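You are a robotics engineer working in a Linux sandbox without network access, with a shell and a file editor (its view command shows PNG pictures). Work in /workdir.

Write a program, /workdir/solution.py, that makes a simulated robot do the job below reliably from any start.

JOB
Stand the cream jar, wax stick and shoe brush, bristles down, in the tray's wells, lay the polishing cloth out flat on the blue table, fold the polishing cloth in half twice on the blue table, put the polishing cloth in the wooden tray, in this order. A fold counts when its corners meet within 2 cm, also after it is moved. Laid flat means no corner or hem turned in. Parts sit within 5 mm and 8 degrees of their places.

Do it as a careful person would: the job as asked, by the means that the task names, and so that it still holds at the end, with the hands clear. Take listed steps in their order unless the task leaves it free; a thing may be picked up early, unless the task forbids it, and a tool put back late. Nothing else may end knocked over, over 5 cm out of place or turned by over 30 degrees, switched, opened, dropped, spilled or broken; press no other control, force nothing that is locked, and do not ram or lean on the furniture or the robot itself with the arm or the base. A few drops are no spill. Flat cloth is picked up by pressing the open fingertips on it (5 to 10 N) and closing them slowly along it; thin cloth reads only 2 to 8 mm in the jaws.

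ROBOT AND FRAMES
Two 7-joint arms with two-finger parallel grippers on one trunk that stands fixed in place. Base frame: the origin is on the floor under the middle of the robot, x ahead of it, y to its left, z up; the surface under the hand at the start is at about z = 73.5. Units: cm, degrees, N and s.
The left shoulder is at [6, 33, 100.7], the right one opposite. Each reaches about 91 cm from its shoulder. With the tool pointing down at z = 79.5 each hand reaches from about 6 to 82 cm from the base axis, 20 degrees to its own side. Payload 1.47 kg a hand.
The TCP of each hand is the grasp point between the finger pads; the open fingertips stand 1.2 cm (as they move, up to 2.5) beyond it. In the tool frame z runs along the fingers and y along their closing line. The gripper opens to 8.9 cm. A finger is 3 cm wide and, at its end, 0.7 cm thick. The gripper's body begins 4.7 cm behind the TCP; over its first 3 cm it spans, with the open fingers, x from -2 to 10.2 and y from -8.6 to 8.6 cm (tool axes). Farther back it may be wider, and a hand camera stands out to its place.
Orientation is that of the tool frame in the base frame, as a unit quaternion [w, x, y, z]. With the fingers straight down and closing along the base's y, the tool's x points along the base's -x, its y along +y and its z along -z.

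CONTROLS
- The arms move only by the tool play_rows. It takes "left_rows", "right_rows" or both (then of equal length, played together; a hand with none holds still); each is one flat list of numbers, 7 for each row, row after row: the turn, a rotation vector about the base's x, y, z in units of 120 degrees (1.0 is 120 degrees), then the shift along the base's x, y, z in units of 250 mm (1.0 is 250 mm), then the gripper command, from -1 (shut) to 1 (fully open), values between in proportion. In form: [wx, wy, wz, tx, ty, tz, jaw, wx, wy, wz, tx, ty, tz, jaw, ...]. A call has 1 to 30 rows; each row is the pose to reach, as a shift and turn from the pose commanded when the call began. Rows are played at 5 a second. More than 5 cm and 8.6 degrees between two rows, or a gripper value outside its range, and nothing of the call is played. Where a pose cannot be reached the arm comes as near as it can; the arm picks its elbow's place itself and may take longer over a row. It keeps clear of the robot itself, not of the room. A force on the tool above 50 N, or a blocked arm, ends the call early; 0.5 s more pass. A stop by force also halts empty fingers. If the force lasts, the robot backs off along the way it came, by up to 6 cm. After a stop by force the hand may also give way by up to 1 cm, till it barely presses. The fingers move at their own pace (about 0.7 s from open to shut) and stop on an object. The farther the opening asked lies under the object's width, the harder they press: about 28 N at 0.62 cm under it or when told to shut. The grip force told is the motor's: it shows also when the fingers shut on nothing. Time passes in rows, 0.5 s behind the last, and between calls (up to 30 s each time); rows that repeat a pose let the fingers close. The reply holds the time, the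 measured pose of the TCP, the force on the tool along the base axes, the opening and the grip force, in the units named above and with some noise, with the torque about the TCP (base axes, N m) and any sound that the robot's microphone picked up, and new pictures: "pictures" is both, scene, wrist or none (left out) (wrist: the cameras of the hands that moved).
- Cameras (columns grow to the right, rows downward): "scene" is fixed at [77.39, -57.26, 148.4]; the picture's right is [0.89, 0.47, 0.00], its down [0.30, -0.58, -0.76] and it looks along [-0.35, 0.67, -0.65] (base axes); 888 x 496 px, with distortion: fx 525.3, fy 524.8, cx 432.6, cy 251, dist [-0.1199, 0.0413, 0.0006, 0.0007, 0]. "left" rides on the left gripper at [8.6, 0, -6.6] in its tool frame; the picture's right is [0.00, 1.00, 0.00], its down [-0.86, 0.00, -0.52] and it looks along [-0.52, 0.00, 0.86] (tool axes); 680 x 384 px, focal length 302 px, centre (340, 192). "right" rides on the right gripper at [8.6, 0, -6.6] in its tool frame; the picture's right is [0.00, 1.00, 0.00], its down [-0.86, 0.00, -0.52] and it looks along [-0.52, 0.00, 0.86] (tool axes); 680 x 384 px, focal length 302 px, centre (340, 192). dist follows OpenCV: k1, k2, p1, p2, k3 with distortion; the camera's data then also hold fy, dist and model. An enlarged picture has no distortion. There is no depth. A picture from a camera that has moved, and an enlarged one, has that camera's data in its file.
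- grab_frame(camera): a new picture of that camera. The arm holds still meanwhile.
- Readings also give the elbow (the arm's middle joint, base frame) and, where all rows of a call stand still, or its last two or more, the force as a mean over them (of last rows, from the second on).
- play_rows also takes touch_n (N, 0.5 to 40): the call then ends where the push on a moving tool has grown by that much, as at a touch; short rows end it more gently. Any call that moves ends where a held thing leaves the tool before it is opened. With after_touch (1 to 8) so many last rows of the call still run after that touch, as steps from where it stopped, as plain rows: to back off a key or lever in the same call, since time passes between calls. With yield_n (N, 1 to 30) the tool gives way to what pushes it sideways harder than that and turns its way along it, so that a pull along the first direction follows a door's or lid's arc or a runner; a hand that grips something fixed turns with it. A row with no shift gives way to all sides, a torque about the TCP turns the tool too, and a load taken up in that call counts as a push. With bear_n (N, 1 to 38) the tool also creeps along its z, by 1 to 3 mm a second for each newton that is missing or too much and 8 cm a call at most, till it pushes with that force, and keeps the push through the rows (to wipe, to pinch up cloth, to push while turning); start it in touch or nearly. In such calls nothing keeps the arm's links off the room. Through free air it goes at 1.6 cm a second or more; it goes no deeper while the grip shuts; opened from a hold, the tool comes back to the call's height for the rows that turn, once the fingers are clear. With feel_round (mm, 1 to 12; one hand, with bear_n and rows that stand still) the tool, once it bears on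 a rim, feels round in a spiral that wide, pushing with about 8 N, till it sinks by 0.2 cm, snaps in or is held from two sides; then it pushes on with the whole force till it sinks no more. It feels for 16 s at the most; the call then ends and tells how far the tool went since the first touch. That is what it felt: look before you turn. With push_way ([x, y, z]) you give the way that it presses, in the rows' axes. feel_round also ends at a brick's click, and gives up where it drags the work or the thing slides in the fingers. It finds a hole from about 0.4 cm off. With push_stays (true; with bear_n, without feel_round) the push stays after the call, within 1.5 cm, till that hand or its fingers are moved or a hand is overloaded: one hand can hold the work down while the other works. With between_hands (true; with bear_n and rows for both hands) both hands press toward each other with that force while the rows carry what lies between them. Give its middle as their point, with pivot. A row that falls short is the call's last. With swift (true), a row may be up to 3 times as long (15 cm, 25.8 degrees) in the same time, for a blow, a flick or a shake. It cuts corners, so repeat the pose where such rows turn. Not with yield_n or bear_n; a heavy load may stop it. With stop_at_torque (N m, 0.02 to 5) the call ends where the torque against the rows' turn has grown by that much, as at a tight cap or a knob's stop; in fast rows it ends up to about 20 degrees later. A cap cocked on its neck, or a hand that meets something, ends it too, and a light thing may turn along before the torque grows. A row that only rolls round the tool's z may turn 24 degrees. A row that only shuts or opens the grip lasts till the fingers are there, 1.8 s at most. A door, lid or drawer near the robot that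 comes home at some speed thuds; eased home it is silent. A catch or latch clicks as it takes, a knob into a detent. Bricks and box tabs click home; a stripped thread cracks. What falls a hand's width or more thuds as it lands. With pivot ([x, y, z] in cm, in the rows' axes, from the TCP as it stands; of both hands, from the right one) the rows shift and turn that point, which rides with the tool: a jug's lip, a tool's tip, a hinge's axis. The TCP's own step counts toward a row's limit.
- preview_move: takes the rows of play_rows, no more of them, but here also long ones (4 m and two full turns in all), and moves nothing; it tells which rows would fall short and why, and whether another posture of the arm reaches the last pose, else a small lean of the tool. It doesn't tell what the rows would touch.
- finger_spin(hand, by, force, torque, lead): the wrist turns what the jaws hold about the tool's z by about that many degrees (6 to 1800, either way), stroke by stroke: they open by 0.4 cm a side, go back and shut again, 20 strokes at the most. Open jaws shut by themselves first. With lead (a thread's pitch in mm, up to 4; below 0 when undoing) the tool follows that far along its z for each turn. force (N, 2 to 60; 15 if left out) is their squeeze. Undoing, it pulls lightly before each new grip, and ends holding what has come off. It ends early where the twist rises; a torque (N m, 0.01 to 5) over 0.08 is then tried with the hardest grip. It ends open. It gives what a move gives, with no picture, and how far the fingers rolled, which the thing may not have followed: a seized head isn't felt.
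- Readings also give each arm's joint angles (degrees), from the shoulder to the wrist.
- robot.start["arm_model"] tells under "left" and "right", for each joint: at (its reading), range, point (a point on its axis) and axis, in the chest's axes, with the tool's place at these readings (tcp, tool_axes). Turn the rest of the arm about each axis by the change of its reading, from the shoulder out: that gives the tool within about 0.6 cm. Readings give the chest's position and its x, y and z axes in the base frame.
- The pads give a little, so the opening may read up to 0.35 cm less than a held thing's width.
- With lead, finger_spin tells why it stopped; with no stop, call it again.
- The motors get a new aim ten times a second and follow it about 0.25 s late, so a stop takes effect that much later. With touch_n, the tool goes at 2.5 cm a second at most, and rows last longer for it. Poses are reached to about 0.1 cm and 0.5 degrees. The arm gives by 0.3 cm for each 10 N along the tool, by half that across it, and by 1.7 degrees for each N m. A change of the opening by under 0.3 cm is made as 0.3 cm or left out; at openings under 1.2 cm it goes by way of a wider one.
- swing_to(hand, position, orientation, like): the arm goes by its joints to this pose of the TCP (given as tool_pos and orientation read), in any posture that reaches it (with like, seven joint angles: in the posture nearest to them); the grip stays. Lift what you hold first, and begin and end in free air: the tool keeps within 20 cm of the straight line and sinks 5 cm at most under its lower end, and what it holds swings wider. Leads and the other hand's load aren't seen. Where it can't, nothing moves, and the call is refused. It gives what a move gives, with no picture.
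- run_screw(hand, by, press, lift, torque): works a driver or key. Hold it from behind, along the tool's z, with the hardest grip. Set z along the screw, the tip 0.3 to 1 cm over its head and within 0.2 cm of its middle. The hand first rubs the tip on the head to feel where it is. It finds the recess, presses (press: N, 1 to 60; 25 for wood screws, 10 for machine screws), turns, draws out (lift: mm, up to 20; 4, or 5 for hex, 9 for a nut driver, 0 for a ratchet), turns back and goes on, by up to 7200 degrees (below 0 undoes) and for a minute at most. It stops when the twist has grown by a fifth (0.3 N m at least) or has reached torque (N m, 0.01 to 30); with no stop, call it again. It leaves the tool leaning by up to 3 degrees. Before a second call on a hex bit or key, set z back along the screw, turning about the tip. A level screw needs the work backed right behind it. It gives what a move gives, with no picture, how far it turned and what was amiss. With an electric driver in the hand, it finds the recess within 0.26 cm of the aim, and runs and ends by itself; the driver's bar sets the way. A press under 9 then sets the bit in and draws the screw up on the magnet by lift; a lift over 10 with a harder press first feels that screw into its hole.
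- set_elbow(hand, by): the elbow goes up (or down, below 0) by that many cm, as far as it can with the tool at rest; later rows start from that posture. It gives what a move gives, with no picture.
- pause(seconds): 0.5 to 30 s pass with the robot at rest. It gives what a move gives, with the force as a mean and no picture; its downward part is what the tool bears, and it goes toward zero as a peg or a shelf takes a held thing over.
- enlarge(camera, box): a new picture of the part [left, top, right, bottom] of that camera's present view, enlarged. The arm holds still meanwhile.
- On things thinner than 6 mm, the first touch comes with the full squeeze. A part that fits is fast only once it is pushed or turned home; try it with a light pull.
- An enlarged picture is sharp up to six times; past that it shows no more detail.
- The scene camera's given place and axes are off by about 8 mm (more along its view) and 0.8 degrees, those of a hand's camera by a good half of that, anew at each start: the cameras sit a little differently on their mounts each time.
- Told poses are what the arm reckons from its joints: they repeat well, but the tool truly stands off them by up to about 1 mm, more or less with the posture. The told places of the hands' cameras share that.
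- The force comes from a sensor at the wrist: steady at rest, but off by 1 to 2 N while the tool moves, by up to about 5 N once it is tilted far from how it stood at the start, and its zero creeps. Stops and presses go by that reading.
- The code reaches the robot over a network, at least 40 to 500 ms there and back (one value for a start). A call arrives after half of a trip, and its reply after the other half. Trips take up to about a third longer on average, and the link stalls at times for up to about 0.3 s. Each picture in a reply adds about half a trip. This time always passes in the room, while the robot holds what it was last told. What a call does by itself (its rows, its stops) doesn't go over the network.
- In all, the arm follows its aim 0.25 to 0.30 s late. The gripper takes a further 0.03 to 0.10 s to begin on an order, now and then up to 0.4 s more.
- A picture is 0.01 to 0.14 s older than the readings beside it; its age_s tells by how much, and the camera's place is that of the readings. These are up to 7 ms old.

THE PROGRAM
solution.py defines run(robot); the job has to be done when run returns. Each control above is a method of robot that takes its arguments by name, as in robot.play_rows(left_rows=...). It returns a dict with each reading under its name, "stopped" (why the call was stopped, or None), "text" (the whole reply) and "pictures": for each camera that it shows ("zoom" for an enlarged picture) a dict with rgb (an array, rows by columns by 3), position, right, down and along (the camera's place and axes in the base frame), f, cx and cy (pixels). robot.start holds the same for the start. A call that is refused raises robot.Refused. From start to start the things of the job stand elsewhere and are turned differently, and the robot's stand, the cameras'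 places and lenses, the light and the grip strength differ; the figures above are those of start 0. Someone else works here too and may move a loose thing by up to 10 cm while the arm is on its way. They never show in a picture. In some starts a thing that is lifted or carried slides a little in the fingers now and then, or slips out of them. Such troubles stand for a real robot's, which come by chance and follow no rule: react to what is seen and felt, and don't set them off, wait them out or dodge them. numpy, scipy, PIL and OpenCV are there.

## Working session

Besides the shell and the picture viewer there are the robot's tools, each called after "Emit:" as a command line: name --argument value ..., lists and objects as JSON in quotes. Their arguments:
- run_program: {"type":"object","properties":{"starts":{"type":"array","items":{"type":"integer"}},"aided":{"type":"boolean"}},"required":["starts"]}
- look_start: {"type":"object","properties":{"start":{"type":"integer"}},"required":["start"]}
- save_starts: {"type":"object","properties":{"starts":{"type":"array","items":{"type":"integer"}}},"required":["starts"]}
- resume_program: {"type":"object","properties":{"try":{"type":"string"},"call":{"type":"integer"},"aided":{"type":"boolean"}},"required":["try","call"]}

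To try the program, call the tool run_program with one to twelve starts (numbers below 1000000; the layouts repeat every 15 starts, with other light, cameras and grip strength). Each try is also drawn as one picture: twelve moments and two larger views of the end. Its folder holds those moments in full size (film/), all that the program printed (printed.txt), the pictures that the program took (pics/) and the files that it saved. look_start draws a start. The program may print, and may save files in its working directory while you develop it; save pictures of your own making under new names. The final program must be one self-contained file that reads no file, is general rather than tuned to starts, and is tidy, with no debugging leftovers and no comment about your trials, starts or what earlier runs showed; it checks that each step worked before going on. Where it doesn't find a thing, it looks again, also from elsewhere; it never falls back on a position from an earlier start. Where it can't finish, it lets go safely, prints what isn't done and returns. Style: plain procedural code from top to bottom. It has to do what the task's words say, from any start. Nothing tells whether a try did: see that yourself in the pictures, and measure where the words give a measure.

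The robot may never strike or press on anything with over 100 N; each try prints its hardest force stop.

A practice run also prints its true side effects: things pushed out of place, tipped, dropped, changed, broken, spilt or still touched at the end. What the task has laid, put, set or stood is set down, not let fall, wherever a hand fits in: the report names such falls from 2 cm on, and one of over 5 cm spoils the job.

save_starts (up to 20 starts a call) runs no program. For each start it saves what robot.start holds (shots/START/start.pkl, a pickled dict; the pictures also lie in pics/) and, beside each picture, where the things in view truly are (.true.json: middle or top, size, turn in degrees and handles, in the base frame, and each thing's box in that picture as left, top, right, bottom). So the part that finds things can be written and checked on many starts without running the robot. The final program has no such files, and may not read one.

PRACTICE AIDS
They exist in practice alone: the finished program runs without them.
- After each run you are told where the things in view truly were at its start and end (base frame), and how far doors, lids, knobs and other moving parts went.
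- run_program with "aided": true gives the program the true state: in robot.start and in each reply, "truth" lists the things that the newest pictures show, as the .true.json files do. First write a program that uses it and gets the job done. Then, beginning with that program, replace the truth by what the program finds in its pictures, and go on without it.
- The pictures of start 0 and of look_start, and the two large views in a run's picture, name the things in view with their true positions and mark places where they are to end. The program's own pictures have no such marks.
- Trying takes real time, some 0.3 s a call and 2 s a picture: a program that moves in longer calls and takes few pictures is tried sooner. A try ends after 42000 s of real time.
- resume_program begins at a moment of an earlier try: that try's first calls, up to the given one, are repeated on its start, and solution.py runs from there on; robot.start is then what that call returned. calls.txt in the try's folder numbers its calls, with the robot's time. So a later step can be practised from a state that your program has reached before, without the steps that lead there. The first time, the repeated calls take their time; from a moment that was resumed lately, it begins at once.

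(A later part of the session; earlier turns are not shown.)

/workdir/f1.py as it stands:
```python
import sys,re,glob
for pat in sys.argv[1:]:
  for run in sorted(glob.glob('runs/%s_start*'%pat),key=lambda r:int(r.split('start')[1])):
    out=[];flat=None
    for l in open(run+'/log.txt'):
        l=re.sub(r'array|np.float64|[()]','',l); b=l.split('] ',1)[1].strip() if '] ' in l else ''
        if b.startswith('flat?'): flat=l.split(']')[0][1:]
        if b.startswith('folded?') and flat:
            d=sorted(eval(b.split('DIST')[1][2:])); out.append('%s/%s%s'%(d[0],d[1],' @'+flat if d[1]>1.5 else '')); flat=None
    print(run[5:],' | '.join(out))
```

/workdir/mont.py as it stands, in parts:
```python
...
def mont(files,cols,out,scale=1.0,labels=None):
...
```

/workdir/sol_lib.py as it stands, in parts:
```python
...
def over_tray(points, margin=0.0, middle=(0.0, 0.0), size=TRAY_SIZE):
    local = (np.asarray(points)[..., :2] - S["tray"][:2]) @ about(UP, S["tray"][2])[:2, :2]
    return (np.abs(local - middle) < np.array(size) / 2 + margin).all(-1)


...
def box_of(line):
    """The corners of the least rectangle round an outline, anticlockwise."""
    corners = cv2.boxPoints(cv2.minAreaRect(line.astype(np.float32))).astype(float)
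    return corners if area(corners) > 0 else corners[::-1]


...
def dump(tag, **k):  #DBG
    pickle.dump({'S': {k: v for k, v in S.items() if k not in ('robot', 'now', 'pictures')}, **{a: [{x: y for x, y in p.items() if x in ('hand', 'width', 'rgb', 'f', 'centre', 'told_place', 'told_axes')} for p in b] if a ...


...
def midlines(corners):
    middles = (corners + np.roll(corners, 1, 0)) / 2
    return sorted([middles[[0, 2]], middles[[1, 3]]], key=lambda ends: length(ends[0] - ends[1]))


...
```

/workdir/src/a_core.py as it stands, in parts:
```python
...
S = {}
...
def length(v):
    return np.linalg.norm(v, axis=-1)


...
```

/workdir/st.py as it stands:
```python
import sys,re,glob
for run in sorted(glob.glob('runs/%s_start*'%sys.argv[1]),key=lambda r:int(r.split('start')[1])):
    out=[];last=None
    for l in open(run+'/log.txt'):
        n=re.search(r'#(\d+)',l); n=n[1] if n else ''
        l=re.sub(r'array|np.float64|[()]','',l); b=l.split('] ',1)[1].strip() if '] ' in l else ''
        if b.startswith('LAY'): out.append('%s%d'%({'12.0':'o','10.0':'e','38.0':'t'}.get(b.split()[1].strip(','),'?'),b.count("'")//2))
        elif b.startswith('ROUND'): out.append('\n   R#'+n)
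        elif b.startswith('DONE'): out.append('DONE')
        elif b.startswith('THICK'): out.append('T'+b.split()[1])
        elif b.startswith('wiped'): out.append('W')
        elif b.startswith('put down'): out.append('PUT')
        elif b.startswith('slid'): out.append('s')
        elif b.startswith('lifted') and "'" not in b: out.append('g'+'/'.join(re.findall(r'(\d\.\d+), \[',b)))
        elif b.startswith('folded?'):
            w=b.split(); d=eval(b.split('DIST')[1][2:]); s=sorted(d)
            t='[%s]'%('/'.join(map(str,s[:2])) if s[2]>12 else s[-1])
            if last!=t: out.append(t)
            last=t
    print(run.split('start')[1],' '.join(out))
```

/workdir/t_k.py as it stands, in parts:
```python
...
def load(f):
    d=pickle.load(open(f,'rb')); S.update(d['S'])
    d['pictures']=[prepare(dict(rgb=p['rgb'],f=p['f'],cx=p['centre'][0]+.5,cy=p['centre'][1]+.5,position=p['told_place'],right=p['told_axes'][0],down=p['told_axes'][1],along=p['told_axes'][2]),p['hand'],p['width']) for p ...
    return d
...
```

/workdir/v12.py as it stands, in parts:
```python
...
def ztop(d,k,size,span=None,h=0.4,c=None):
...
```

```bash
cd /workdir && cat src/b_vision.py
```

```text
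# ---------------------------------------------------------------- cameras

def take_picture(hand):
    """A picture from a hand's camera, with what is needed to measure in it."""
    reply = S["robot"].grab_frame(camera=hand)
    S['calls'] = S.get('calls', 0) + 1; S['truth'] = reply.get('truth', [])  #DBG
    return prepare(reply["pictures"][hand], hand, opening(hand))


def prepare(raw, hand, width):
    rgb = np.ascontiguousarray(raw["rgb"])
    picture = {"hand": hand, "width": width, "rgb": rgb, "f": raw["f"],
               "centre": np.array([raw["cx"], raw["cy"]]) - 0.5,
               "told_place": np.array(raw["position"], float),
               "told_axes": np.array([raw["right"], raw["down"], raw["along"]], float)}
    picture["log"] = np.log(cv2.GaussianBlur(rgb.astype(np.float32), (0, 0), 0.8) + 12)
    picture["clear"] = ~finger_mask(picture)
    picture['n'] = S.get('calls', 0)  #DBG
    return picture


def camera_of(picture, mount=None):
    """The camera's place and axes, corrected for how it sits on its mount."""
    mount = S["mount"][picture["hand"]] if mount is None else mount
    turn = Rotation.from_rotvec(np.radians(mount[3:])).as_matrix()
    return picture["told_place"] + mount[:3] @ picture["told_axes"], turn @ picture["told_axes"]


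def project(picture, points, mount=None):
    place, axes = camera_of(picture, mount)
    seen = (np.asarray(points) - place) @ axes.T
    return seen[..., :2] / np.maximum(seen[..., 2:], 0.1) * picture["f"] + picture["centre"]


def on_level(picture, pixels, height):
    """Where the rays through these pixels meet the level at this height over the table."""
    place, axes = camera_of(picture)
    flat = (np.asarray(pixels, float) - picture["centre"]) / picture["f"]
    rays = flat @ axes[:2] + axes[2]
    return place + rays * (S["z"] + height - place[2]) / np.minimum(rays[..., 2:], -0.05)


def sample(image, pixels):
    """The image's values at these pixels; zero outside it."""
    grid = np.asarray(pixels, np.float32).reshape(-1, pixels.shape[-2], 2)
    values = cv2.remap(np.asarray(image, np.float32), grid, None, cv2.INTER_LINEAR)
    return values.reshape(pixels.shape[:-1] + image.shape[2:])


def hull_mask(picture, points, grow=0):
    mask = np.zeros(picture["rgb"].shape[:2], np.uint8)
    pixels = np.clip(project(picture, points), -3000, 3000)
    cv2.fillConvexPoly(mask, cv2.convexHull(np.round(pixels).astype(np.int32)), 1)
    return (cv2.dilate(mask, np.ones((2 * grow + 1,) * 2, np.uint8)) if grow else mask) > 0


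def finger_mask(picture):
    """The pixels that the camera's own fingers may cover."""
    right, down, along = picture["told_axes"]
    sin, cos = np.sin(np.radians(CAMERA_PITCH)), np.cos(np.radians(CAMERA_PITCH))
    axes = np.array([-cos * down - sin * along, right, cos * along - sin * down])
    half, tip = picture["width"] / 2, tip_length(picture["width"])
    mask = np.zeros(picture["rgb"].shape[:2], bool)
    for side in (-1, 1):
        finger = np.array([[x, side * (half + y), tip - back] for x in (-1.5, 1.45)
                           for back, thick in ((0.1, 0.6), (1.5, 1.1), (5.0, 1.9), (6.2, 2.6)) for y in (0, thick)])
        mask |= hull_mask(picture, picture["told_place"] + (finger - CAMERA_IN_TOOL) @ axes,
                          grow=4 if S["mount"][picture["hand"]].any() else 16)
    return mask


def view_pose(xy, height, heading=0.0, slant=0.0):
    """The pose whose camera looks at this spot from this height, slanting back by so much."""
    lean = (CAMERA_PITCH - slant) * way(heading)
    place = at_height(np.asarray(xy[:2]) + height * np.tan(np.radians(slant)) * way(heading), height)
    return pose(place - tool_axes(heading, lean) @ CAMERA_IN_TOOL, heading, lean)


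def hues(picture):
    """Per pixel: how much redder than green, and how much greener than blue."""
    log = picture["log"]
    return log[..., 0] - log[..., 1], log[..., 1] - log[..., 2]


def measure_cast(picture):
    """The camera's colour cast, from how the lit blue table looks in it."""
    warm, yellow = hues(picture)
    blue = picture["clear"] & (warm < -0.07) & (yellow < 0.12)
    if blue.sum() < 3000:
        return np.zeros(2)
    lit = blue & (picture["log"][..., 2] >= np.percentile(picture["log"][..., 2][blue], 60))
    return (np.array([np.median(warm[lit]), np.median(yellow[lit])]) - [-0.23, -0.12]) * [0.4, 0.9]


def colours(picture):
    """Masks of the blue table, the yellow cloth, red, wood and pale things."""
    if "blue" not in picture:
        cast = S["cast"][picture["hand"]]
        warm, yellow = (hue - part for hue, part in zip(hues(picture), cast))
        clear = picture["clear"]
        picture["blue"] = clear & (warm < -0.035) & (yellow < 0.25)
        picture["red"] = clear & (warm > 0.12) & (warm - yellow > 0.2)
        picture["cloth"] = clear & (yellow > 0.45 + 0.45 * np.maximum(warm, 0))
        picture["glaring"] = clear & (picture["log"][..., 1] > 5.35) & (warm < 0.09)
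        picture["not blue"] = clear & ((yellow > 0.24) | (picture["log"][..., 0] > 5.3) & (warm + yellow > 0.03))
        rest = clear & ~picture["blue"] & ~picture["cloth"] & ~picture["red"]
        picture["pale"] = rest & (warm < 0.13) & (yellow < 0.36) & (picture["log"][..., 1] > 4.2)
        picture["wood"] = rest & (warm > 0.04) & (yellow > 0.14)
    return picture


def find_edges(picture, points, tangents, reach):
    """Look across a model's edge for the picture's edge: its pixels, normals and strength."""
    pixels = project(picture, points)
    along = unit(project(picture, points + 0.05 * tangents) - pixels)
    normals = along[:, ::-1] * [1, -1]
    steps = np.arange(-reach - 1.0, reach + 1.01, 0.5)
    lines = pixels[:, None] + normals[:, None] * steps[:, None]
    profile = sum(sample(picture["log"], lines + k * along[:, None]) for k in (-1.5, 0, 1.5)) / 3
    slope = np.diff(np.exp(profile / 2), axis=1)
    grey = slope.mean(2, keepdims=True)
    slope = np.hypot(grey[..., 0], 1.5 * length(slope - grey))
    middles = (steps[1:] + steps[:-1]) / 2
    peaks = (slope[:, 1:-1] >= slope[:, :-2]) & (slope[:, 1:-1] >= slope[:, 2:])
    best = np.argmax(peaks * slope[:, 1:-1] * np.exp(-0.7 * (middles[1:-1] / reach) ** 2), axis=1) + 1
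    before, peak, after = (slope[np.arange(len(best)), best + k] for k in (-1, 0, 1))
    offset = middles[best] + 0.25 * np.clip((after - before) / np.maximum(2 * peak - before - after, 1e-6), -1, 1)
    seen = sample(picture["clear"], lines).min(1) > 0.99
    strength = np.clip((peak - 0.04) / 0.12, 0, 1) * peaks.any(1)
    return pixels + normals * offset[:, None], normals, np.where(seen, strength, -1.0)


# ---------------------------------------------------------------- table and tray

def outline(corners, spacing):
    """Points along a closed polygon, with its direction at each."""
    points, tangents = [], []
    for a, b in zip(corners, np.roll(corners, -1, 0)):
        count = max(1, int(round(length(b - a) / spacing)))
        points += [a + (b - a) * (i + 0.5) / count for i in range(count)]
        tangents += [unit(b - a)] * count
    return np.array(points), np.array(tangents)


def tray_rims():
    rims = [outline(rectangle((0, 0), TRAY_SIZE), 1.0), outline(rectangle(BAY_MIDDLE, (BAY_SIZE,) * 2), 1.0),
            outline(rectangle(WELLS["shoe brush"], (3.8, 8.9)), 0.5),
            outline(circle(WELLS["cream jar"], 2.37), 1.0), outline(circle(WELLS["wax stick"], 1.27, 16), 1.0)]
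    return [np.pad(np.vstack(part), ((0, 0), (0, 1))) for part in zip(*rims)]


def on_tray(points, height=TRAY_HEIGHT, tray=None):
    """Base coordinates of points that are given along the tray's own axes."""
    x, y, turn = S["tray"] if tray is None else tray
    points = np.asarray(points, float)[..., :2]
    return points @ about(UP, turn).T[:2] + [x, y, S["z"] + height]


def map_points(low, high, cell, height):
    xs, ys = np.arange(low[0], high[0], cell), np.arange(low[1], high[1], cell)
    return np.stack(np.broadcast_arrays(xs[:, None], ys[None], S["z"] + height), -1)


def search_tray(pictures):
    """The tray's rough place and turn: where its rims meet the most edges."""
    cell = 0.25
    grid = map_points((25, -55), (95, 55), cell, TRAY_HEIGHT)
    slopes, seen = 0.0, 0.0
    for picture in pictures:
        pixels = project(picture, grid)
        clear = ndimage.minimum_filter(sample(picture["clear"], pixels), 7) > 0.99
        level = cv2.GaussianBlur(sample(picture["log"][..., 0], pixels), (0, 0), 1.0)
        slope = np.stack(np.gradient(level), -1)
        slopes = slopes + slope / np.hypot(length(slope), 0.04)[..., None] * clear[..., None]
        seen = seen + clear
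    slopes = slopes / np.maximum(seen, 1)[..., None]
    points, tangents = tray_rims()
    outside = np.abs(points[:, :2] / TRAY_SIZE).max(1) > 0.499
    best = (-np.inf, None)
    for turn in np.arange(-180, 180, 2.0):
        spin = about(UP, turn)[:2, :2]
        cells = np.round(points[:, :2] @ spin.T / cell).astype(int) + 70
        normals = (tangents[:, [1, 0]] * [1, -1]) @ spin.T * np.where(outside, -1, 1)[:, None]
        kernel = np.zeros((141, 141, 2), np.float32)
        np.add.at(kernel, tuple(cells.T), normals)
        score = sum(cv2.filter2D(slopes[..., k].astype(np.float32), -1, kernel[..., k],
                                 borderType=cv2.BORDER_CONSTANT) for k in (0, 1))
        if score.max() > best[0]:
            best = (score.max(), [*grid[np.unravel_index(score.argmax(), score.shape)][:2], turn])
    note('search_tray', best[0] / len(points), np.array(best[1]))  #DBG
    return np.array(best[1])


def fit_tray(pictures, tray, calibrate=False, reaches=(6, 4, 2.5, 2)):
    """Refine the tray's place, and the cameras' mounts if asked; also tells the share that fits."""
    points, tangents = tray_rims()
    hands = sorted({picture["hand"] for picture in pictures}) if calibrate else []
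    start = np.concatenate([tray, *[S["mount"][hand] for hand in hands]])
    values = start.copy()

    def misfit(trial):
        mounts = {hand: trial[3 + 6 * i:9 + 6 * i] for i, hand in enumerate(hands)}
        rims = on_tray(points, tray=trial[:3])
        errors = [((project(picture, rims, mounts.get(picture["hand"])) - found) * normals).sum(1)
                  * np.maximum(strength, 0) for picture, (found, normals, strength) in zip(pictures, edges)]
        return np.concatenate([*errors, 0.1 * (trial[:3] - start[:3]), trial[3:]])

    for reach in reaches:
        rims, turned = on_tray(points, tray=values[:3]), tangents @ about(UP, values[2]).T
        edges = [find_edges(picture, rims, turned, reach) for picture in pictures]
        values = least_squares(misfit, values, loss="cauchy", f_scale=reach / 4, max_nfev=12).x
        S["mount"].update({hand: values[3 + 6 * i:9 + 6 * i] for i, hand in enumerate(hands)})
    strength = np.concatenate([edge[2] for edge in edges])
    fits = (np.abs(misfit(values)[:len(strength)]) < 1.0) & (strength > 0.5)
    return values[:3], fits.sum() / max((strength >= 0).sum(), 40)


def calibrate_camera(hand, pictures):
    """Find how a camera sits on its mount, from pictures of the tray that are ordered from far to near."""
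    fits = []
    for shift in [np.zeros(2), *circle((0, 0), 0.6, 6), *circle((0, 0), 1.1, 8)]:
        S["mount"][hand] = np.append(shift, np.zeros(4))
        tray, _ = fit_tray(pictures[:-1], S["tray"], calibrate=True, reaches=(14, 10, 6, 4))
        fits.append((fit_tray(pictures, tray, calibrate=True, reaches=(12, 8, 5, 3, 2))[1], S["mount"][hand]))
        if fits[-1][0] > 0.87:
            break
    note('calibrated', hand, [round(float(f[0]), 2) for f in fits])  #DBG
    S["mount"][hand] = max(fits, key=lambda fit: fit[0])[1]


def measure_table(pictures):
    """The blue table's lowest and highest x and y."""
    grid = map_points((20, -70), (105, 70), 0.4, 0.0)
    blue = np.any([sample(colours(picture)["blue"], project(picture, grid)) > 0.5 for picture in pictures], 0)
    labels, count = ndimage.label(ndimage.binary_opening(blue, iterations=2))
    if not count:
        return None
    spots = grid[labels == np.argmax(np.bincount(labels[labels > 0]))][:, :2]
    return np.percentile(spots, [0.1, 99.9], axis=0) + [[-0.2], [0.2]]


def edge_near(picture, x, ys):
    """The x of the edge that runs along these ys near this x, at the height of the table."""
    for reach in (18, 5):
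        points = np.stack(np.broadcast_arrays(x, ys, S["z"]), -1)
        found, _, strength = find_edges(picture, points, np.array([0.0, 1.0, 0.0]), reach)
        spots = on_level(picture, found[strength > 0.5], 0.0)
        x = np.median(spots[:, 0]) if len(spots) > len(ys) / 4 else x
    note('edge', x, len(spots), len(ys))  #DBG
    return x


# ---------------------------------------------------------------- finding the three things
# A thing's frame is (middle of its foot, its axes).

def rounded_block(size, radius, low, high):
    corners = rectangle((0, 0), np.array(size) - 2 * radius)
    return np.vstack([lathe((0.4 * radius, low), (radius, low + 0.6 * radius), (radius, high - radius),
                            (0.75 * radius, high - 0.3 * radius), (0.1 * radius, high))[::2] + [*corner, 0]
                      for corner in corners])


# The convex parts of each thing, from the top down; the colour is that of the part named by "tinted".
THINGS = {
    "cream jar": {"width": 4.4, "span": 4.4, "height": 4.0, "grip": 3.1, "colour": "pale", "tinted": 0,
                  "parts": [lathe((2.25, 3.95)), lathe((2.2, 0.0), (2.25, 3.95))]},
    "wax stick": {"width": 2.2, "span": 2.2, "height": 5.8, "grip": 3.0, "colour": "red", "tinted": 1,
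                  "parts": [lathe((0.93, 3.9), (0.93, 5.2), (0.58, 5.8)), lathe((1.1, 0.0), (1.1, 3.9))]},
    "shoe brush": {"width": 3.4, "span": 8.5, "height": 3.5, "grip": 2.8, "colour": "wood", "tinted": 0,
                   "parts": [rounded_block((8.5, 3.43), 0.6, 1.7, 3.5),
                             np.vstack([np.c_[rectangle((0, 0), (7.9, 2.9)), [z] * 4] for z in (0.0, 1.7)])]},
}


def placed(points, frame):
    return frame[0] + np.asarray(points) @ frame[1].T


def middle_of(name, frame):
    return placed(UP * THINGS[name]["height"] / 2, frame)


def tilt_of(frame):
    return float(np.degrees(np.arccos(np.clip(frame[1][2, 2], -1, 1))))


def tipped(name, middle, heading, tilt):
    """The frame of the thing with its middle here, tipped by so much about its x axis, which has this heading."""
    axes = about(UP, heading) @ about((1, 0, 0), tilt)
    return middle - axes[:, 2] * THINGS[name]["height"] / 2, axes


def silhouette(picture, points, count=48):
    """Points along the outline of a convex body as this picture shows it, with directions."""
    order = cv2.convexHull(project(picture, points).astype(np.float32), returnPoints=False)[:, 0]
    corners = points[np.append(order, order[0])]
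    run = np.append(0, np.cumsum(length(np.diff(project(picture, corners), axis=0))))
    marks = (np.arange(count) + 0.5) * run[-1] / count
    side = np.clip(np.searchsorted(run, marks) - 1, 0, len(order) - 1)
    share = ((marks - run[side]) / np.maximum(run[side + 1] - run[side], 1e-6))[:, None]
    return corners[side] * (1 - share) + corners[side + 1] * share, unit(corners[side + 1] - corners[side])


def appearance(name, picture, frame, hidden=0.0):
    """The thing's visible edges, as points and directions, and the pixels of each of its two parts."""
    bodies = [placed(np.maximum(part, [-9, -9, hidden]), frame) for part in THINGS[name]["parts"]]
    covered, edges, masks = np.zeros_like(picture["clear"]), [], [None, None]
    for k in (0, 1) if (picture["told_place"] - middle_of(name, frame)) @ frame[1][:, 2] > 0 else (1, 0):
        points, tangents = silhouette(picture, bodies[k])
        edges.append(np.c_[points, tangents][sample(covered, project(picture, points)) < 0.5])
        masks[k] = hull_mask(picture, bodies[k]) & ~covered & picture["clear"]
        covered |= hull_mask(picture, bodies[k], grow=1)
    return *np.hsplit(np.vstack(edges), 2), masks


def agreement(name, picture, frame, hidden=0.0, colourless=0.15):
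    """How well the picture shows the thing at this frame, by edges all round it and by colour: 0 to 1."""
    points, tangents, masks = appearance(name, picture, frame, hidden)
    middle, pixels, tinted = middle_of(name, frame), project(picture, points), masks[THINGS[name]["tinted"]]
    tolerance = max(1.4, 0.08 * picture["f"] / length(middle - picture["told_place"]))
    found, _, strength = find_edges(picture, points, tangents, tolerance + 1)
    fits = (length(found - pixels) < tolerance) & (strength > 0.4)
    sectors = np.floor(np.arctan2(*(pixels - pixels.mean(0)).T) * 4 / np.pi) % 8
    shares = sorted(fits[own].mean() for own in [(sectors == k) & (strength >= 0) for k in range(8)] if own.sum() > 1)
    if len(shares) < 3:
        return 0.0
    coloured = colours(picture)[THINGS[name]["colour"]][tinted].sum() / max(tinted.sum(), 10)
    return (np.mean(shares) + np.mean(shares[:(len(shares) + 1) // 3])) / 2 * min(1.0, colourless + coloured / 0.5)


def fit_thing(name, pictures, frame, shifts, turns=(), slack=0.8, hidden=0.0):
    """Move a thing's frame along and about these axes till its outline fits; also tells how well."""
    shifts, turns = np.reshape(shifts, (-1, 3)), np.reshape(turns, (-1, 3))
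    middle = middle_of(name, frame)

    def moved(values):
        turn = Rotation.from_rotvec(values[len(shifts):] @ turns / 4).as_matrix()
        return middle + values[:len(shifts)] @ shifts + turn @ (frame[0] - middle), turn @ frame[1]

    def misfit(values):
        trial = moved(values)
        return np.concatenate([((project(picture, placed(own, trial)) - found) * normals).sum(1)
                               * np.maximum(strength, 0)
                               for picture, own, found, normals, strength in edges] + [0.6 * values])

    values = np.zeros(len(shifts) + len(turns))
    scale = max(picture["f"] / length(middle - picture["told_place"]) for picture in pictures)
    for reach in np.maximum(np.array([1, 0.7, 0.4, 0.2, 0.1]) * slack * scale, 2.0):
        current, edges = moved(values), []
        for picture in pictures:
            points, tangents, _ = appearance(name, picture, current, hidden)
            edges.append((picture, (points - current[0]) @ current[1], *find_edges(picture, points, tangents, reach)))
        values = least_squares(misfit, values, loss="cauchy", f_scale=reach / 4, max_nfev=6).x
    return moved(values), np.mean([agreement(name, picture, moved(values), hidden) for picture in pictures])


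def fit_resting(name, pictures, frame, slacks=(0.3, 0.9), hidden=0.0):
    """Slide and turn the thing on what it rests on till its outline fits; also tells how well."""
    turns = [UP] * (name == "shoe brush" or tilt_of(frame) > 5) + [frame[1][:, 0]] * (5 < tilt_of(frame) < 75)
    return max((fit_thing(name, pictures, frame, np.eye(3)[:2], turns, slack, hidden) for slack in slacks),
               key=lambda fit: fit[1])


def over_tray(points, margin=0.0, middle=(0.0, 0.0), size=TRAY_SIZE):
    local = (np.asarray(points)[..., :2] - S["tray"][:2]) @ about(UP, S["tray"][2])[:2, :2]
    return (np.abs(local - middle) < np.array(size) / 2 + margin).all(-1)


def over_bay(points, margin=0.0):
    return over_tray(points, margin, BAY_MIDDLE, BAY_SIZE)


def over_table(points, margin=0.0):
    xy = np.asarray(points)[..., :2]
    return ((xy > S["table"][0] - margin) & (xy < S["table"][1] + margin)).all(-1)


def ground(points):
    """The height over the table of the top on which a thing rests at these points."""
    return np.where(over_bay(points), TRAY_FLOOR, TRAY_HEIGHT * over_tray(points, 0.5))


def red_spots(picture, height):
    """Where the largest red patches over the table are, if they lie at this height."""
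    _, _, stats, middles = cv2.connectedComponentsWithStats(colours(picture)["red"].astype(np.uint8))
    spots = [on_level(picture, middles[i], height) for i in np.argsort(-stats[1:, 4]) + 1 if stats[i, 4] >= 8]
    return [spot for spot in spots if over_table(spot, np.array([0, 4]))][:6]


def standing_guesses(name, picture, level):
    """Frames at which the thing may stand on a top of this level, by its colour and the outline of its own top."""
    thing, cell = THINGS[name], 0.2
    if name == "wax stick":
        return [(at_height(spot, level), np.eye(3)) for spot in red_spots(picture, level + 1.8) if ground(spot) == level]
    grid = map_points(S["table"][0] - 10, S["table"][1] + 10, cell, level + thing["height"] - 0.2)
    pixels = project(picture, grid)
    down, across = np.gradient(cv2.GaussianBlur(sample(picture["log"], pixels), (0, 0), 0.8), axis=(0, 1))
    tensor = np.stack([(down * down).sum(-1), (down * across).sum(-1), (across * across).sum(-1)], -1)
    tensor = (tensor / (tensor[..., :1] + tensor[..., 2:] + 0.006)).astype(np.float32)
    inside = sample(colours(picture)[thing["colour"]], pixels)
    top = circle((0, 0), 2.2, 40) if name == "cream jar" else rectangle((0, 0), (8.4, 3.3))
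    scores, turns = [], np.arange(0, 180, 6.0 if name == "shoe brush" else 180.0)
    for turn in turns:
        corners = top @ about(UP, turn)[:2, :2].T
        points, tangents = outline(corners, 0.3)
        rim, body = np.zeros((51, 51, 3), np.float32), np.zeros((51, 51), np.float32)
        np.add.at(rim, tuple(np.round(points / cell).astype(int).T + 25),
                  np.c_[tangents[:, 1] ** 2, -2 * tangents[:, 0] * tangents[:, 1], tangents[:, 0] ** 2])
        cv2.fillConvexPoly(body, np.round(0.8 * corners[:, ::-1] / cell).astype(np.int32) + 25, 1.0)
        edge = sum(cv2.filter2D(tensor[..., k], -1, rim[..., k]) for k in range(3)) / len(points)
        scores.append(edge * cv2.filter2D(inside, -1, body / body.sum()))
    score = np.max(scores, 0) * (over_table(grid, np.array([-1, 5])) & (ground(grid) == level))
    peaks = np.argwhere((score == ndimage.maximum_filter(score, 15)) & (score > 0.2))
    peaks = sorted(map(tuple, peaks), key=lambda peak: -score[peak])[:3]
    return [(at_height(grid[peak], level), about(UP, turns[np.argmax([s[peak] for s in scores])])) for peak in peaks]


def fallen_guesses(name, picture):
    """Frames at which the thing may have come to rest after it slipped out of the fingers."""
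    guesses = [guess for level in (0.0, TRAY_FLOOR, TRAY_HEIGHT) for guess in standing_guesses(name, picture, level)
               if length(guess[0] - on_tray(WELLS[name])) > 0.8]
    headings = range(0, 360, 30)
    if name == "cream jar":
        guesses += [tipped(name, foot + 2.2 * UP, heading, 90.0) for foot, _ in guesses for heading in headings[:6]]
        guesses += [tipped(name, on_tray(WELLS[name], 3.4), heading, 42.0) for heading in headings]
    if name == "wax stick":
        guesses += [tipped(name, at_height(spot[:2] + way(heading - 90.0), ground(spot) + 1.1), heading, 90.0)
                    for spot in red_spots(picture, 1.1)[:2] for heading in headings]
    return guesses


def rolled_as_seen(name, picture, frame):
    """The brush's frame, rolled about its length till its back is where the picture is yellower than its bristles."""
    woody = np.clip(hues(picture)[1] - S["cast"][picture["hand"]][1] - 0.27, -0.08, 0.08) * colours(picture)["wood"]
    rolls = [fit_resting(name, [picture], tipped(name, middle_of(name, frame), angle_of(frame[1][:, 0]), tilt))[0]
             for tilt in (0, 87, -87, 180)]
    parts = [appearance(name, picture, roll)[2] for roll in rolls]
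    return rolls[np.argmax([woody[back].sum() - woody[bristles].sum() for back, bristles in parts])]


def ended_as_seen(name, picture, frame):
    """The lying jar's frame, turned end for end if its yellowish label is seen where its white lid should be."""
    ends = [frame, tipped(name, middle_of(name, frame), angle_of(frame[1][:, 0]) + 180.0, 90.0)]
    band = np.array([[*2.2 * way(angle), z] for angle in range(40, 141, 5) for z in np.arange(0.7, 1.5, 0.1)])
    return max(ends, key=lambda own: sample(hues(picture)[1], project(picture, placed(band, own))).mean())


def in_view(picture, point, margin=15):
    pixel = project(picture, point)
    size = np.array(picture["clear"].shape[::-1])
    return bool((pixel > margin).all() and (pixel < size - margin).all()
                and picture["clear"][int(pixel[1]), int(pixel[0])])


def search_thing(name, pictures, least=0.25):
    """The frame of the thing where these pictures show it best, and where it was not missed before; or None."""
    found, fallen = [], name in S["touched"]
    for picture in pictures:
        for guess in fallen_guesses(name, picture) if fallen else standing_guesses(name, picture, 0.0):
            frame, quality = fit_resting(name, [picture], guess)
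            if fallen and name == "shoe brush":
                frame, quality = fit_resting(name, [picture], rolled_as_seen(name, picture, frame), [0.3])
            others = [other for other in pictures if other is not picture and in_view(other, middle_of(name, frame))]
            if others and quality > 0.3:
                quality = 0.6 * quality + 0.4 * fit_resting(name, others, frame, [0.5])[1]
            misses = sum(length(spot - frame[0]) < 2.5 for spot in S["misses"])
            found += [(frame, quality * 0.8 ** ~over_table(frame[0], 0.5) * 0.4 ** misses)] if quality > least else []
    note('search', name, *[(middle_of(name, f), round(tilt_of(f)), round(angle_of(f[1][:, 2])), round(float(q), 2)) for f, q in sorted(found, key=lambda f: -f[1])[:4]])  #DBG
    return max(found, key=lambda fit: fit[1], default=[None])[0]
```

```bash
cd /workdir && python3 st.py 082; python3 f1.py 082; python3 f2.py 082; cat f2.py; cat v12.py; cat t_k.py
```

```text
45 
   R#75 o1 e2 e2 t2 e2 e2 t2 e2 e2 t2 t2 e2 e2 t2 W o1 e2 e2 e2 e2 e2 e2 t2 e2 e2 t2 e2 t2 W e2 e2 t2 e2 W e2 [0.8/1.2] s [0.7/1.8] s [0.7/1.7] s [0.8/1.9] g0.29/0.31 [1.5] s [1.9] s g0.41/0.41 [1.3] DONE
46 
   R#76 o1 e2 t2 e2 [0.5/0.6] s [0.5/0.5] s [0.5/0.6] g0.32/0.32 [1.1] s [1.3] s [1.4] g0.4/0.44 [0.9] DONE
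47 
   R#89 o1 e2 t2 W t2 e2 t2 W e1 e2 t2 [0.5/0.8] s [0.4/0.8] g0.24/0.24 [1.8] s [1.9] g0.38/0.38 [1.7] DONE
48 
   R#86 e2 e2 e2 t2 e2 t2 [2.6/2.9] s [2.5/2.9] g0.29/0.24 [2.9] s s g0.48/0.4 [2.8] DONE
49 
   R#76 o1 e2 e2 e1 e2 e2 t2 W e2 e2 t2 [0.8/1.3] s [0.9/1.4] s [0.8/1.5] s g0.24/0.27 [1.8] s [2.1] g0.39/0.39 [1.7] DONE
51 
   R#100 e2 e2 e2 e2 e2 t2 e2 t2 e2 t2 t2 e2 t2 e2 W e2 e2 t2 e2 e2 t2 [1.7/6.8] s [1.8/6.5] g0.25/0.28 [6.8] s [6.9] s g0.33/0.4 s g0.33/0.4 [7.0] s g0.33/0.4 
   R#714 o1 e2 e2 e2 t2 [0.9/0.9] s [0.8/0.9] g0.28/0.15 [0.6/0.8] s [0.6/1.0] g0.25/0.28 [2.5] s s g0.33/0.4 [2.3] s [2.2] g0.4/0.4 [6.5] DONE
53 
   R#90 o1 e2 e2 t2 [0.3/0.3] s [0.2/0.6] g0.29/0.23 [0.5] s [0.6] s g0.39/0.39 [0.7] DONE
54 
   R#79 e2 e2 e2 e2 t2 e2 [0.5/0.7] s g0.32/0.29 [1.1] s s [1.2] g0.44/0.4 [0.9] DONE
55 
   R#91 o1 e2 t2 W e2 [0.2/0.9] s [0.3/1.0] g0.27/0.27 PUT [3.8/4.3] 
   R#237 e1 e2 e2 e2 e2 e2 t2 W e2 e2 e2 e2 t2 e2 t2 e2 t2 e2 t2 e2 t2 e2 t2 W e2 [1.1/1.7] s [1.1/1.5] g0.27/0.31 [1.1] s [1.3] s [1.1] g0.47/0.39 [1.0] DONE
57 
   R#91 e2 e2 e2 e2 t2 e2 [0.7/0.8] s g0.27/0.27 [1.7] s [1.9] s [1.8] g0.39/0.39 [1.6] DONE
66 
   R#94 e2 e2 t2 e2 [0.2/1.6] s [0.2/1.9] g0.29/0.29 [0.4] s [0.6] s g0.43/0.53 PUT [0.9] s [1.6] s g0.41/0.36 [3.0] DONE
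68 
082_start45 0.8/1.2
082_start46 0.5/0.6
082_start47 0.5/0.8
082_start48 2.6/2.9 @465/995 #204
082_start49 0.8/1.3
082_start51 1.7/6.8 @1263/4141 #567 | 0.9/0.9
082_start53 0.3/0.3
082_start54 0.5/0.7
082_start55 0.2/0.9 | 1.1/1.7 @1607/6149 #716
082_start57 0.7/0.8
082_start66 0.2/1.6 @362/704 #172
082_start68 
082 45 #782 0.29/0.31 D1.5 | p1 [ 0.3  0.2 -0.5] p3 [0.3 0.4 0. ] p4 [-0.3  0.6  0.8] | held p3 [-1.3  0.2] p4 [-1.3  0.3] | strip p4-p3 [0.  0.2] p2-est [-0.5 -7.3]
082 46 #234 0.32/0.32 D1.1 | p1 [ 0.5  0.1 -0.1] p3 [ 0.1 -0.2  0.2] p4 [-0.5  0.1  0.4] | held p3 [-1.5 -0.1] p4 [-1.5  0.3] | strip p4-p3 [0.3 0.4] p2-est [-0.5 -7.2]
082 47 #344 0.24/0.24 D1.8 | p1 [-0.7 -0.3  0. ] p3 [ 0.  -0.3  0.8] p4 [-1.6 -0.3  0.8] | held p3 [-2.  -0.3] p4 [-2.4  0. ] | strip p4-p3 [0.4 0. ] p2-est [-0.1 -7. ]
082 48 #254 0.29/0.24 D2.9 | p1 [0.  2.9 0. ] p3 [0.6 0.5 0.4] p4 [-1.   1.3  1.4] | held p3 [-1.5  0. ] p4 [-2.4  2.1] | strip p4-p3 [1.9 1.6] p2-est [ 0.9 -6.8]
082 49 #366 0.24/0.27 D1.8 | p1 [ 0.9  0.4 -0.3] p3 [0.8 0.1 0.1] p4 [-0.6  0.2  0.7] | held p3 [-1.2  0.4] p4 [-1.6  0.4] | strip p4-p3 [ 0.7 -0.3] p2-est [-0.9 -7.6]
082 51 #616 0.25/0.28 D6.8 | p1 [-3.7  5.7  0. ] p3 [0.  0.3 0.2] p4 [-0.5  0.4  0.7] | held p3 [-1.6 -0.2] p4 [-1.8  0. ] | strip p4-p3 [-0.8 -0.1] p2-est [-0.4 -7.6]
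082 51 #887 0.25/0.28 D2.5 | p1 [0.1 1.2 0. ] p3 [-0.6 -0.2  0.3] p4 [-1.9 -0.2  0.7] | held p3 [-2.4 -0.5] p4 [-2.7 -0.3] | strip p4-p3 [0.4 0.1] p2-est [ 0.8 -7.1]
082 53 #214 0.29/0.23 D0.5 | p1 [-0.2  0.1 -0.2] p3 [0.1 0.  0.1] p4 [-0.3  0.   0.3] | held p3 [-1.6  0. ] p4 [-1.6  0. ] | strip p4-p3 [-0.1  0.1] p2-est [-0.5 -7.4]
082 54 #244 0.32/0.29 D1.1 | p1 [-0.4 -0.2 -0.2] p3 [-0.3 -0.3  0. ] p4 [-0.9 -0.3  0.6] | held p3 [-1.9 -0.5] p4 [-2.  -0.3] | strip p4-p3 [-0.6  0.1] p2-est [ 0.1 -7. ]
082 55 #765 0.27/0.31 D1.1 | p1 [-0.3  0.2 -0.4] p3 [-0.2  0.2  0.1] p4 [-0.6  0.1  0.7] | held p3 [-1.5 -0.1] p4 [-1.7 -0.3] | strip p4-p3 [-0.5 -0.3] p2-est [-0.2 -7.5]
082 57 #264 0.27/0.27 D1.7 | p1 [ 0.7  0.2 -0.4] p3 [ 0.7 -0.2  0.3] p4 [-0.8  0.4  0.3] | held p3 [-1.2  0.2] p4 [-1.7  0.5] | strip p4-p3 [0.6 0.4] p2-est [-0.8 -7.8]
082 66 #221 0.29/0.29 D0.4 | p1 [-0.3 -0.2 -0.1] p3 [-0.1 -0.2  0.1] p4 [-0.3  0.   0.3] | held p3 [-1.6 -0.3] p4 [-1.8 -0.2] | strip p4-p3 [-0.6  0. ] p2-est [ 0.7 -6.8]
import sys,re,glob,ast,numpy as np
np.set_printoptions(precision=1,suppress=True,linewidth=220)
def corners(b):
    m=re.search(r'\[\[.*?\]\]',b); return np.array(ast.literal_eval(m[0])) if m else None
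for pat in sys.argv[1:]:
  for run in sorted(glob.glob('runs/%s_start*'%pat),key=lambda r:int(r.split('start')[1])):
    look=None;st=0
    for l in open(run+'/log.txt'):
        l=re.sub(r'array|np.float64|[()]','',l); b=l.split('] ',1)[1].strip() if '] ' in l else ''
        n=re.search(r'#(\d+)',l)
        if b.startswith('lifted') and "'" not in b: g='/'.join(re.findall(r'(\d\.\d+), \[',b))
        if b.startswith('far end'): st=1; strip=look; far=corners(b); est=[float(v) for v in b.split()[2:4]]
        elif b.startswith('snap carried') and st==1: car=corners(b); st=2
        elif b.startswith('LOOK'):
            look=corners(b)
            if st==2 and look is not None and strip is not None:
                o=np.argsort(strip[:,0]); nr=o[:2][np.argsort(look[o[:2],2])]; fr=o[2:][np.argsort(strip[o[2:],2])]
                ref=look[fr[1]]
                d=max(np.linalg.norm(look[i]-look[j]) for i in range(4) for j in range(4))
                print(run[5:8],run.split('start')[1],n[0],g,'D%.1f'%d,'| p1',(look[fr[0]]-ref),'p3',(look[nr[0]]-ref),'p4',(look[nr[1]]-ref),'| held p3',(car[nr[0]]-car[fr[1]])[:2] if car is not None else '','p4',(car[nr[1]]-car[fr[1]])[:2] if car is not None else '','| strip p4-p3',(strip[nr[1]]-strip[nr[0]])[:2],'p2-est',(ref[:2]-est))
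            st=0
import sys,glob
from t_k import *
def ztop(d,k,size,span=None,h=0.4,c=None):
    line=d['line']; c=(line.min(0)+line.max(0))/2 if c is None else np.array(c); span=span or (np.ptp(line,axis=0).max()+3)
    g=map_points(c-span/2,c+span/2,span/size,h)[:size,:size][::-1,::-1]
    p=d['pictures'][k]
    if len(d.get('zooms',[]))==2: p=prepare(d['zooms'][k],p['hand'],8.89)
    im=sample(p['rgb'],project(p,g))[...,::-1]
    im=np.ascontiguousarray(np.clip(im*230/np.percentile(im,99),0,255).astype(np.uint8))
    if d.get('truth'):
        for q in d['truth'][0]: cv2.circle(im,(int((c[1]+span/2-q[1])/span*size),int((c[0]+span/2-q[0])/span*size)),2,(0,0,255),-1)
    return im
if __name__=='__main__':
    ims=[];labs=[]
    for a in sys.argv[4:]:
        run,tag,lo,hi=a.split(':')
        for f in sorted(glob.glob('runs/%s/d*_%s.pkl'%(run,tag)),key=lambda f:int(f.split('/d')[1].split('_')[0])):
            n=int(f.split('/d')[1].split('_')[0])
            if int(lo)<=n<=int(hi):
                d=load(f)
                for k in map(int,sys.argv[3]):
                    ims.append(ztop(d,k,int(sys.argv[2]),h=1.0 if over_tray(d['line'].mean(0)) else 0.3)); labs.append(run[-2:]+' '+f.split('/d')[1][:-4])
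    mont(ims,int(sys.argv[1]),'tmp/a.png',1,labs)
from t_ov import *
import glob
def load(f):
    d=pickle.load(open(f,'rb')); S.update(d['S'])
    d['pictures']=[prepare(dict(rgb=p['rgb'],f=p['f'],cx=p['centre'][0]+.5,cy=p['centre'][1]+.5,position=p['told_place'],right=p['told_axes'][0],down=p['told_axes'][1],along=p['told_axes'][2]),p['hand'],p['width']) for p in d['pictures']]
    return d
if __name__=='__main__':
  ims=[];labs=[]
  for n in ('shoe brush','cream jar','wax stick'):
    for f in sorted(glob.glob('runs/069_*/d*_fall.pkl')):
        d=load(f)
        if d['name']!=n or 'centre' not in d['truth'] or d['truth']['centre'][2]<70: continue
        c=np.array(d['truth']['centre'])
        ims.append(crop(d['pictures'][0],c,c[None],span=13,size=170)); labs.append(f[9:16]+' %d'%d['truth']['tilt'])
  mont(ims,8,'tmp/a.png',1,labs)
  print(d['truth'])
```

```bash
cd /workdir && python3 v12.py 4 380 0 082_start45:see:782:782 082_start46:see:234:234 082_start47:see:344:344 082_start48:see:254:254 082_start49:see:366:366 082_start51:see:616:616 082_start51:see:887:887 082_start53:see:214:214 082_start54:see:244:244 082_start55:see:765:765 082_start57:see:264:264 082_start66:see:221:221
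```

```text
(no output)
```

View /workdir/tmp/a.png

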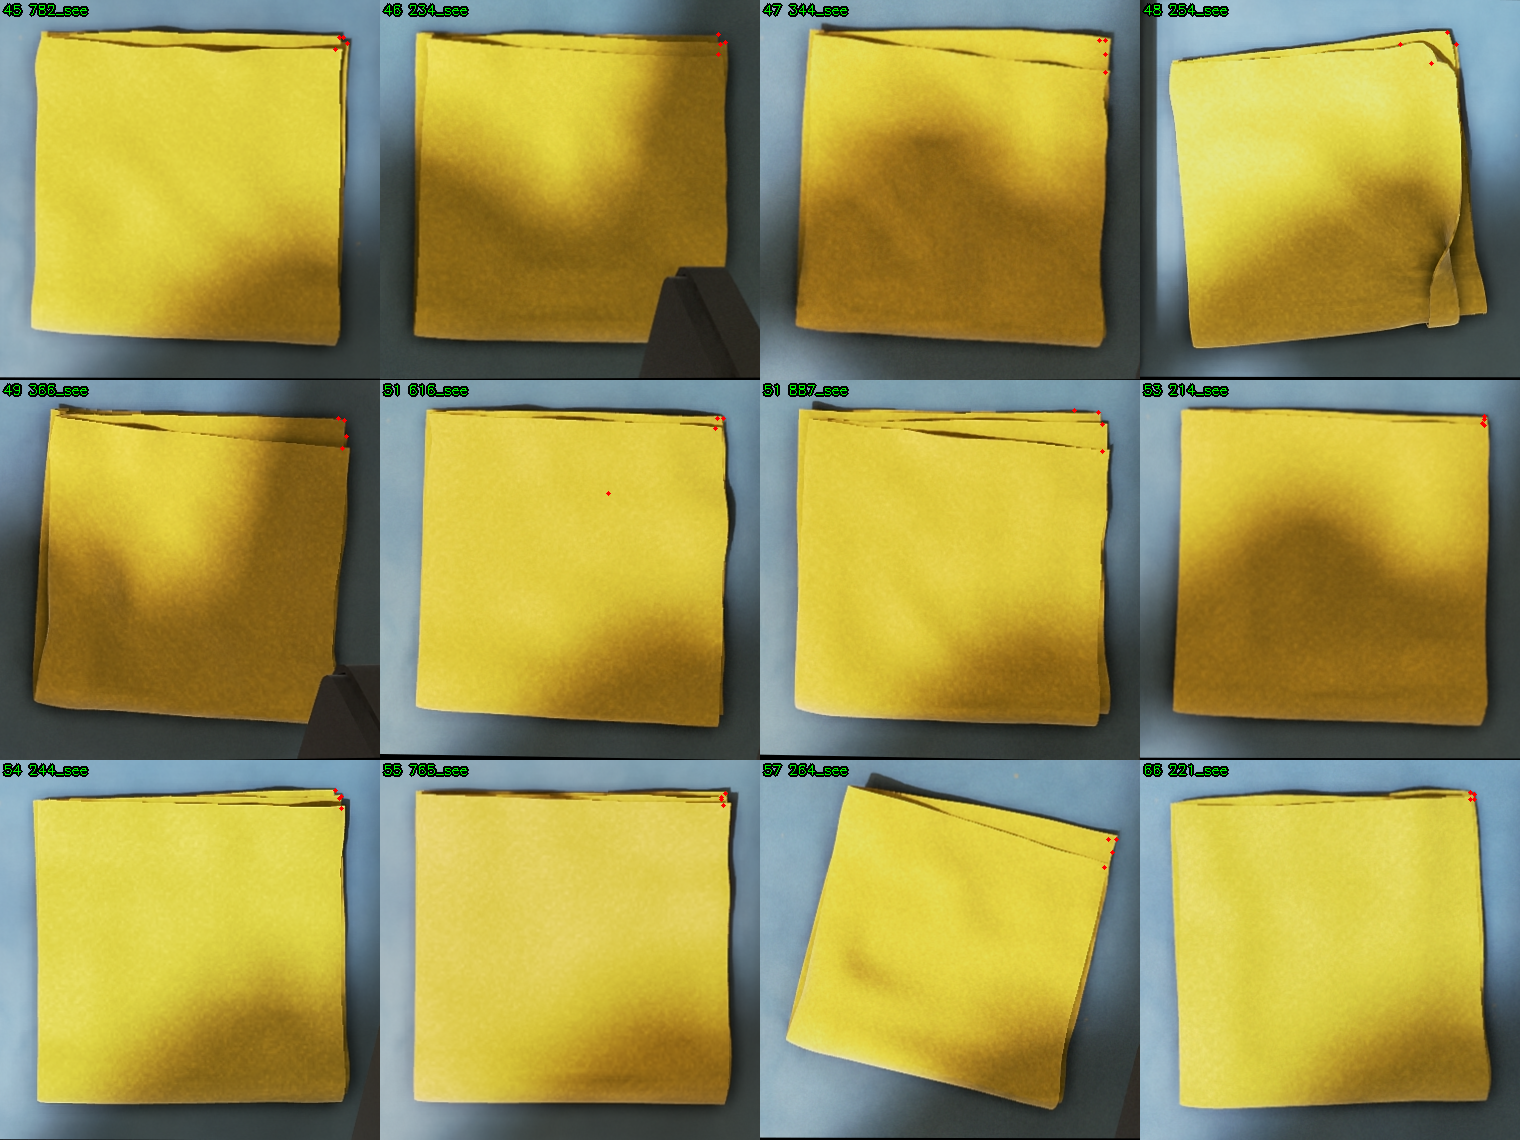

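```bash
cd /workdir && cat > t_sm.py <<'E'
import sys,glob,pickle
from t_k import *
from v12 import ztop
rows=[]
for f in sorted(glob.glob('runs/08[0-9]_start*/d*_see.pkl')):
    d=pickle.load(open(f,'rb'))
    if len(d.get('zooms',[]))<2 or not d['truth']: continue
    S.update(d['S'])
    c=np.array(d['truth'][0]); line=d['line']
    short,long=(length(a-b) for a,b in midlines(box_of(line)))
    D=cdist(c,c)
    if long>22: g=np.sort(D+np.eye(4)*99,1)[:,0].max(); kind='strip'
    else: g=D.max(); kind='tray' if over_tray(line.mean(0)) else 'square'
    rows.append((f,kind,round(float(g),1),round(float(short),1),round(float(long),1)))
pickle.dump(rows,open('tmp/see_rows.pkl','wb'))
import collections
print(collections.Counter((r[1],r[2]>2) for r in rows))
ims=[];labs=[]
for r in rows:
    if r[1]=='tray':
        d=load(r[0]); ims.append(ztop(d,0,250,h=1.2)); labs.append(r[0][5:8]+'_'+r[0].split('start')[1][:7]+' %.1f'%r[2])
mont(ims,6,'tmp/a.png',1,labs)
E
python3 t_sm.py
```

```text
Counter({('square', False): 86, ('strip', False): 77, ('square', True): 40, ('tray', False): 17, ('strip', True): 13, ('tray', True): 3})
```

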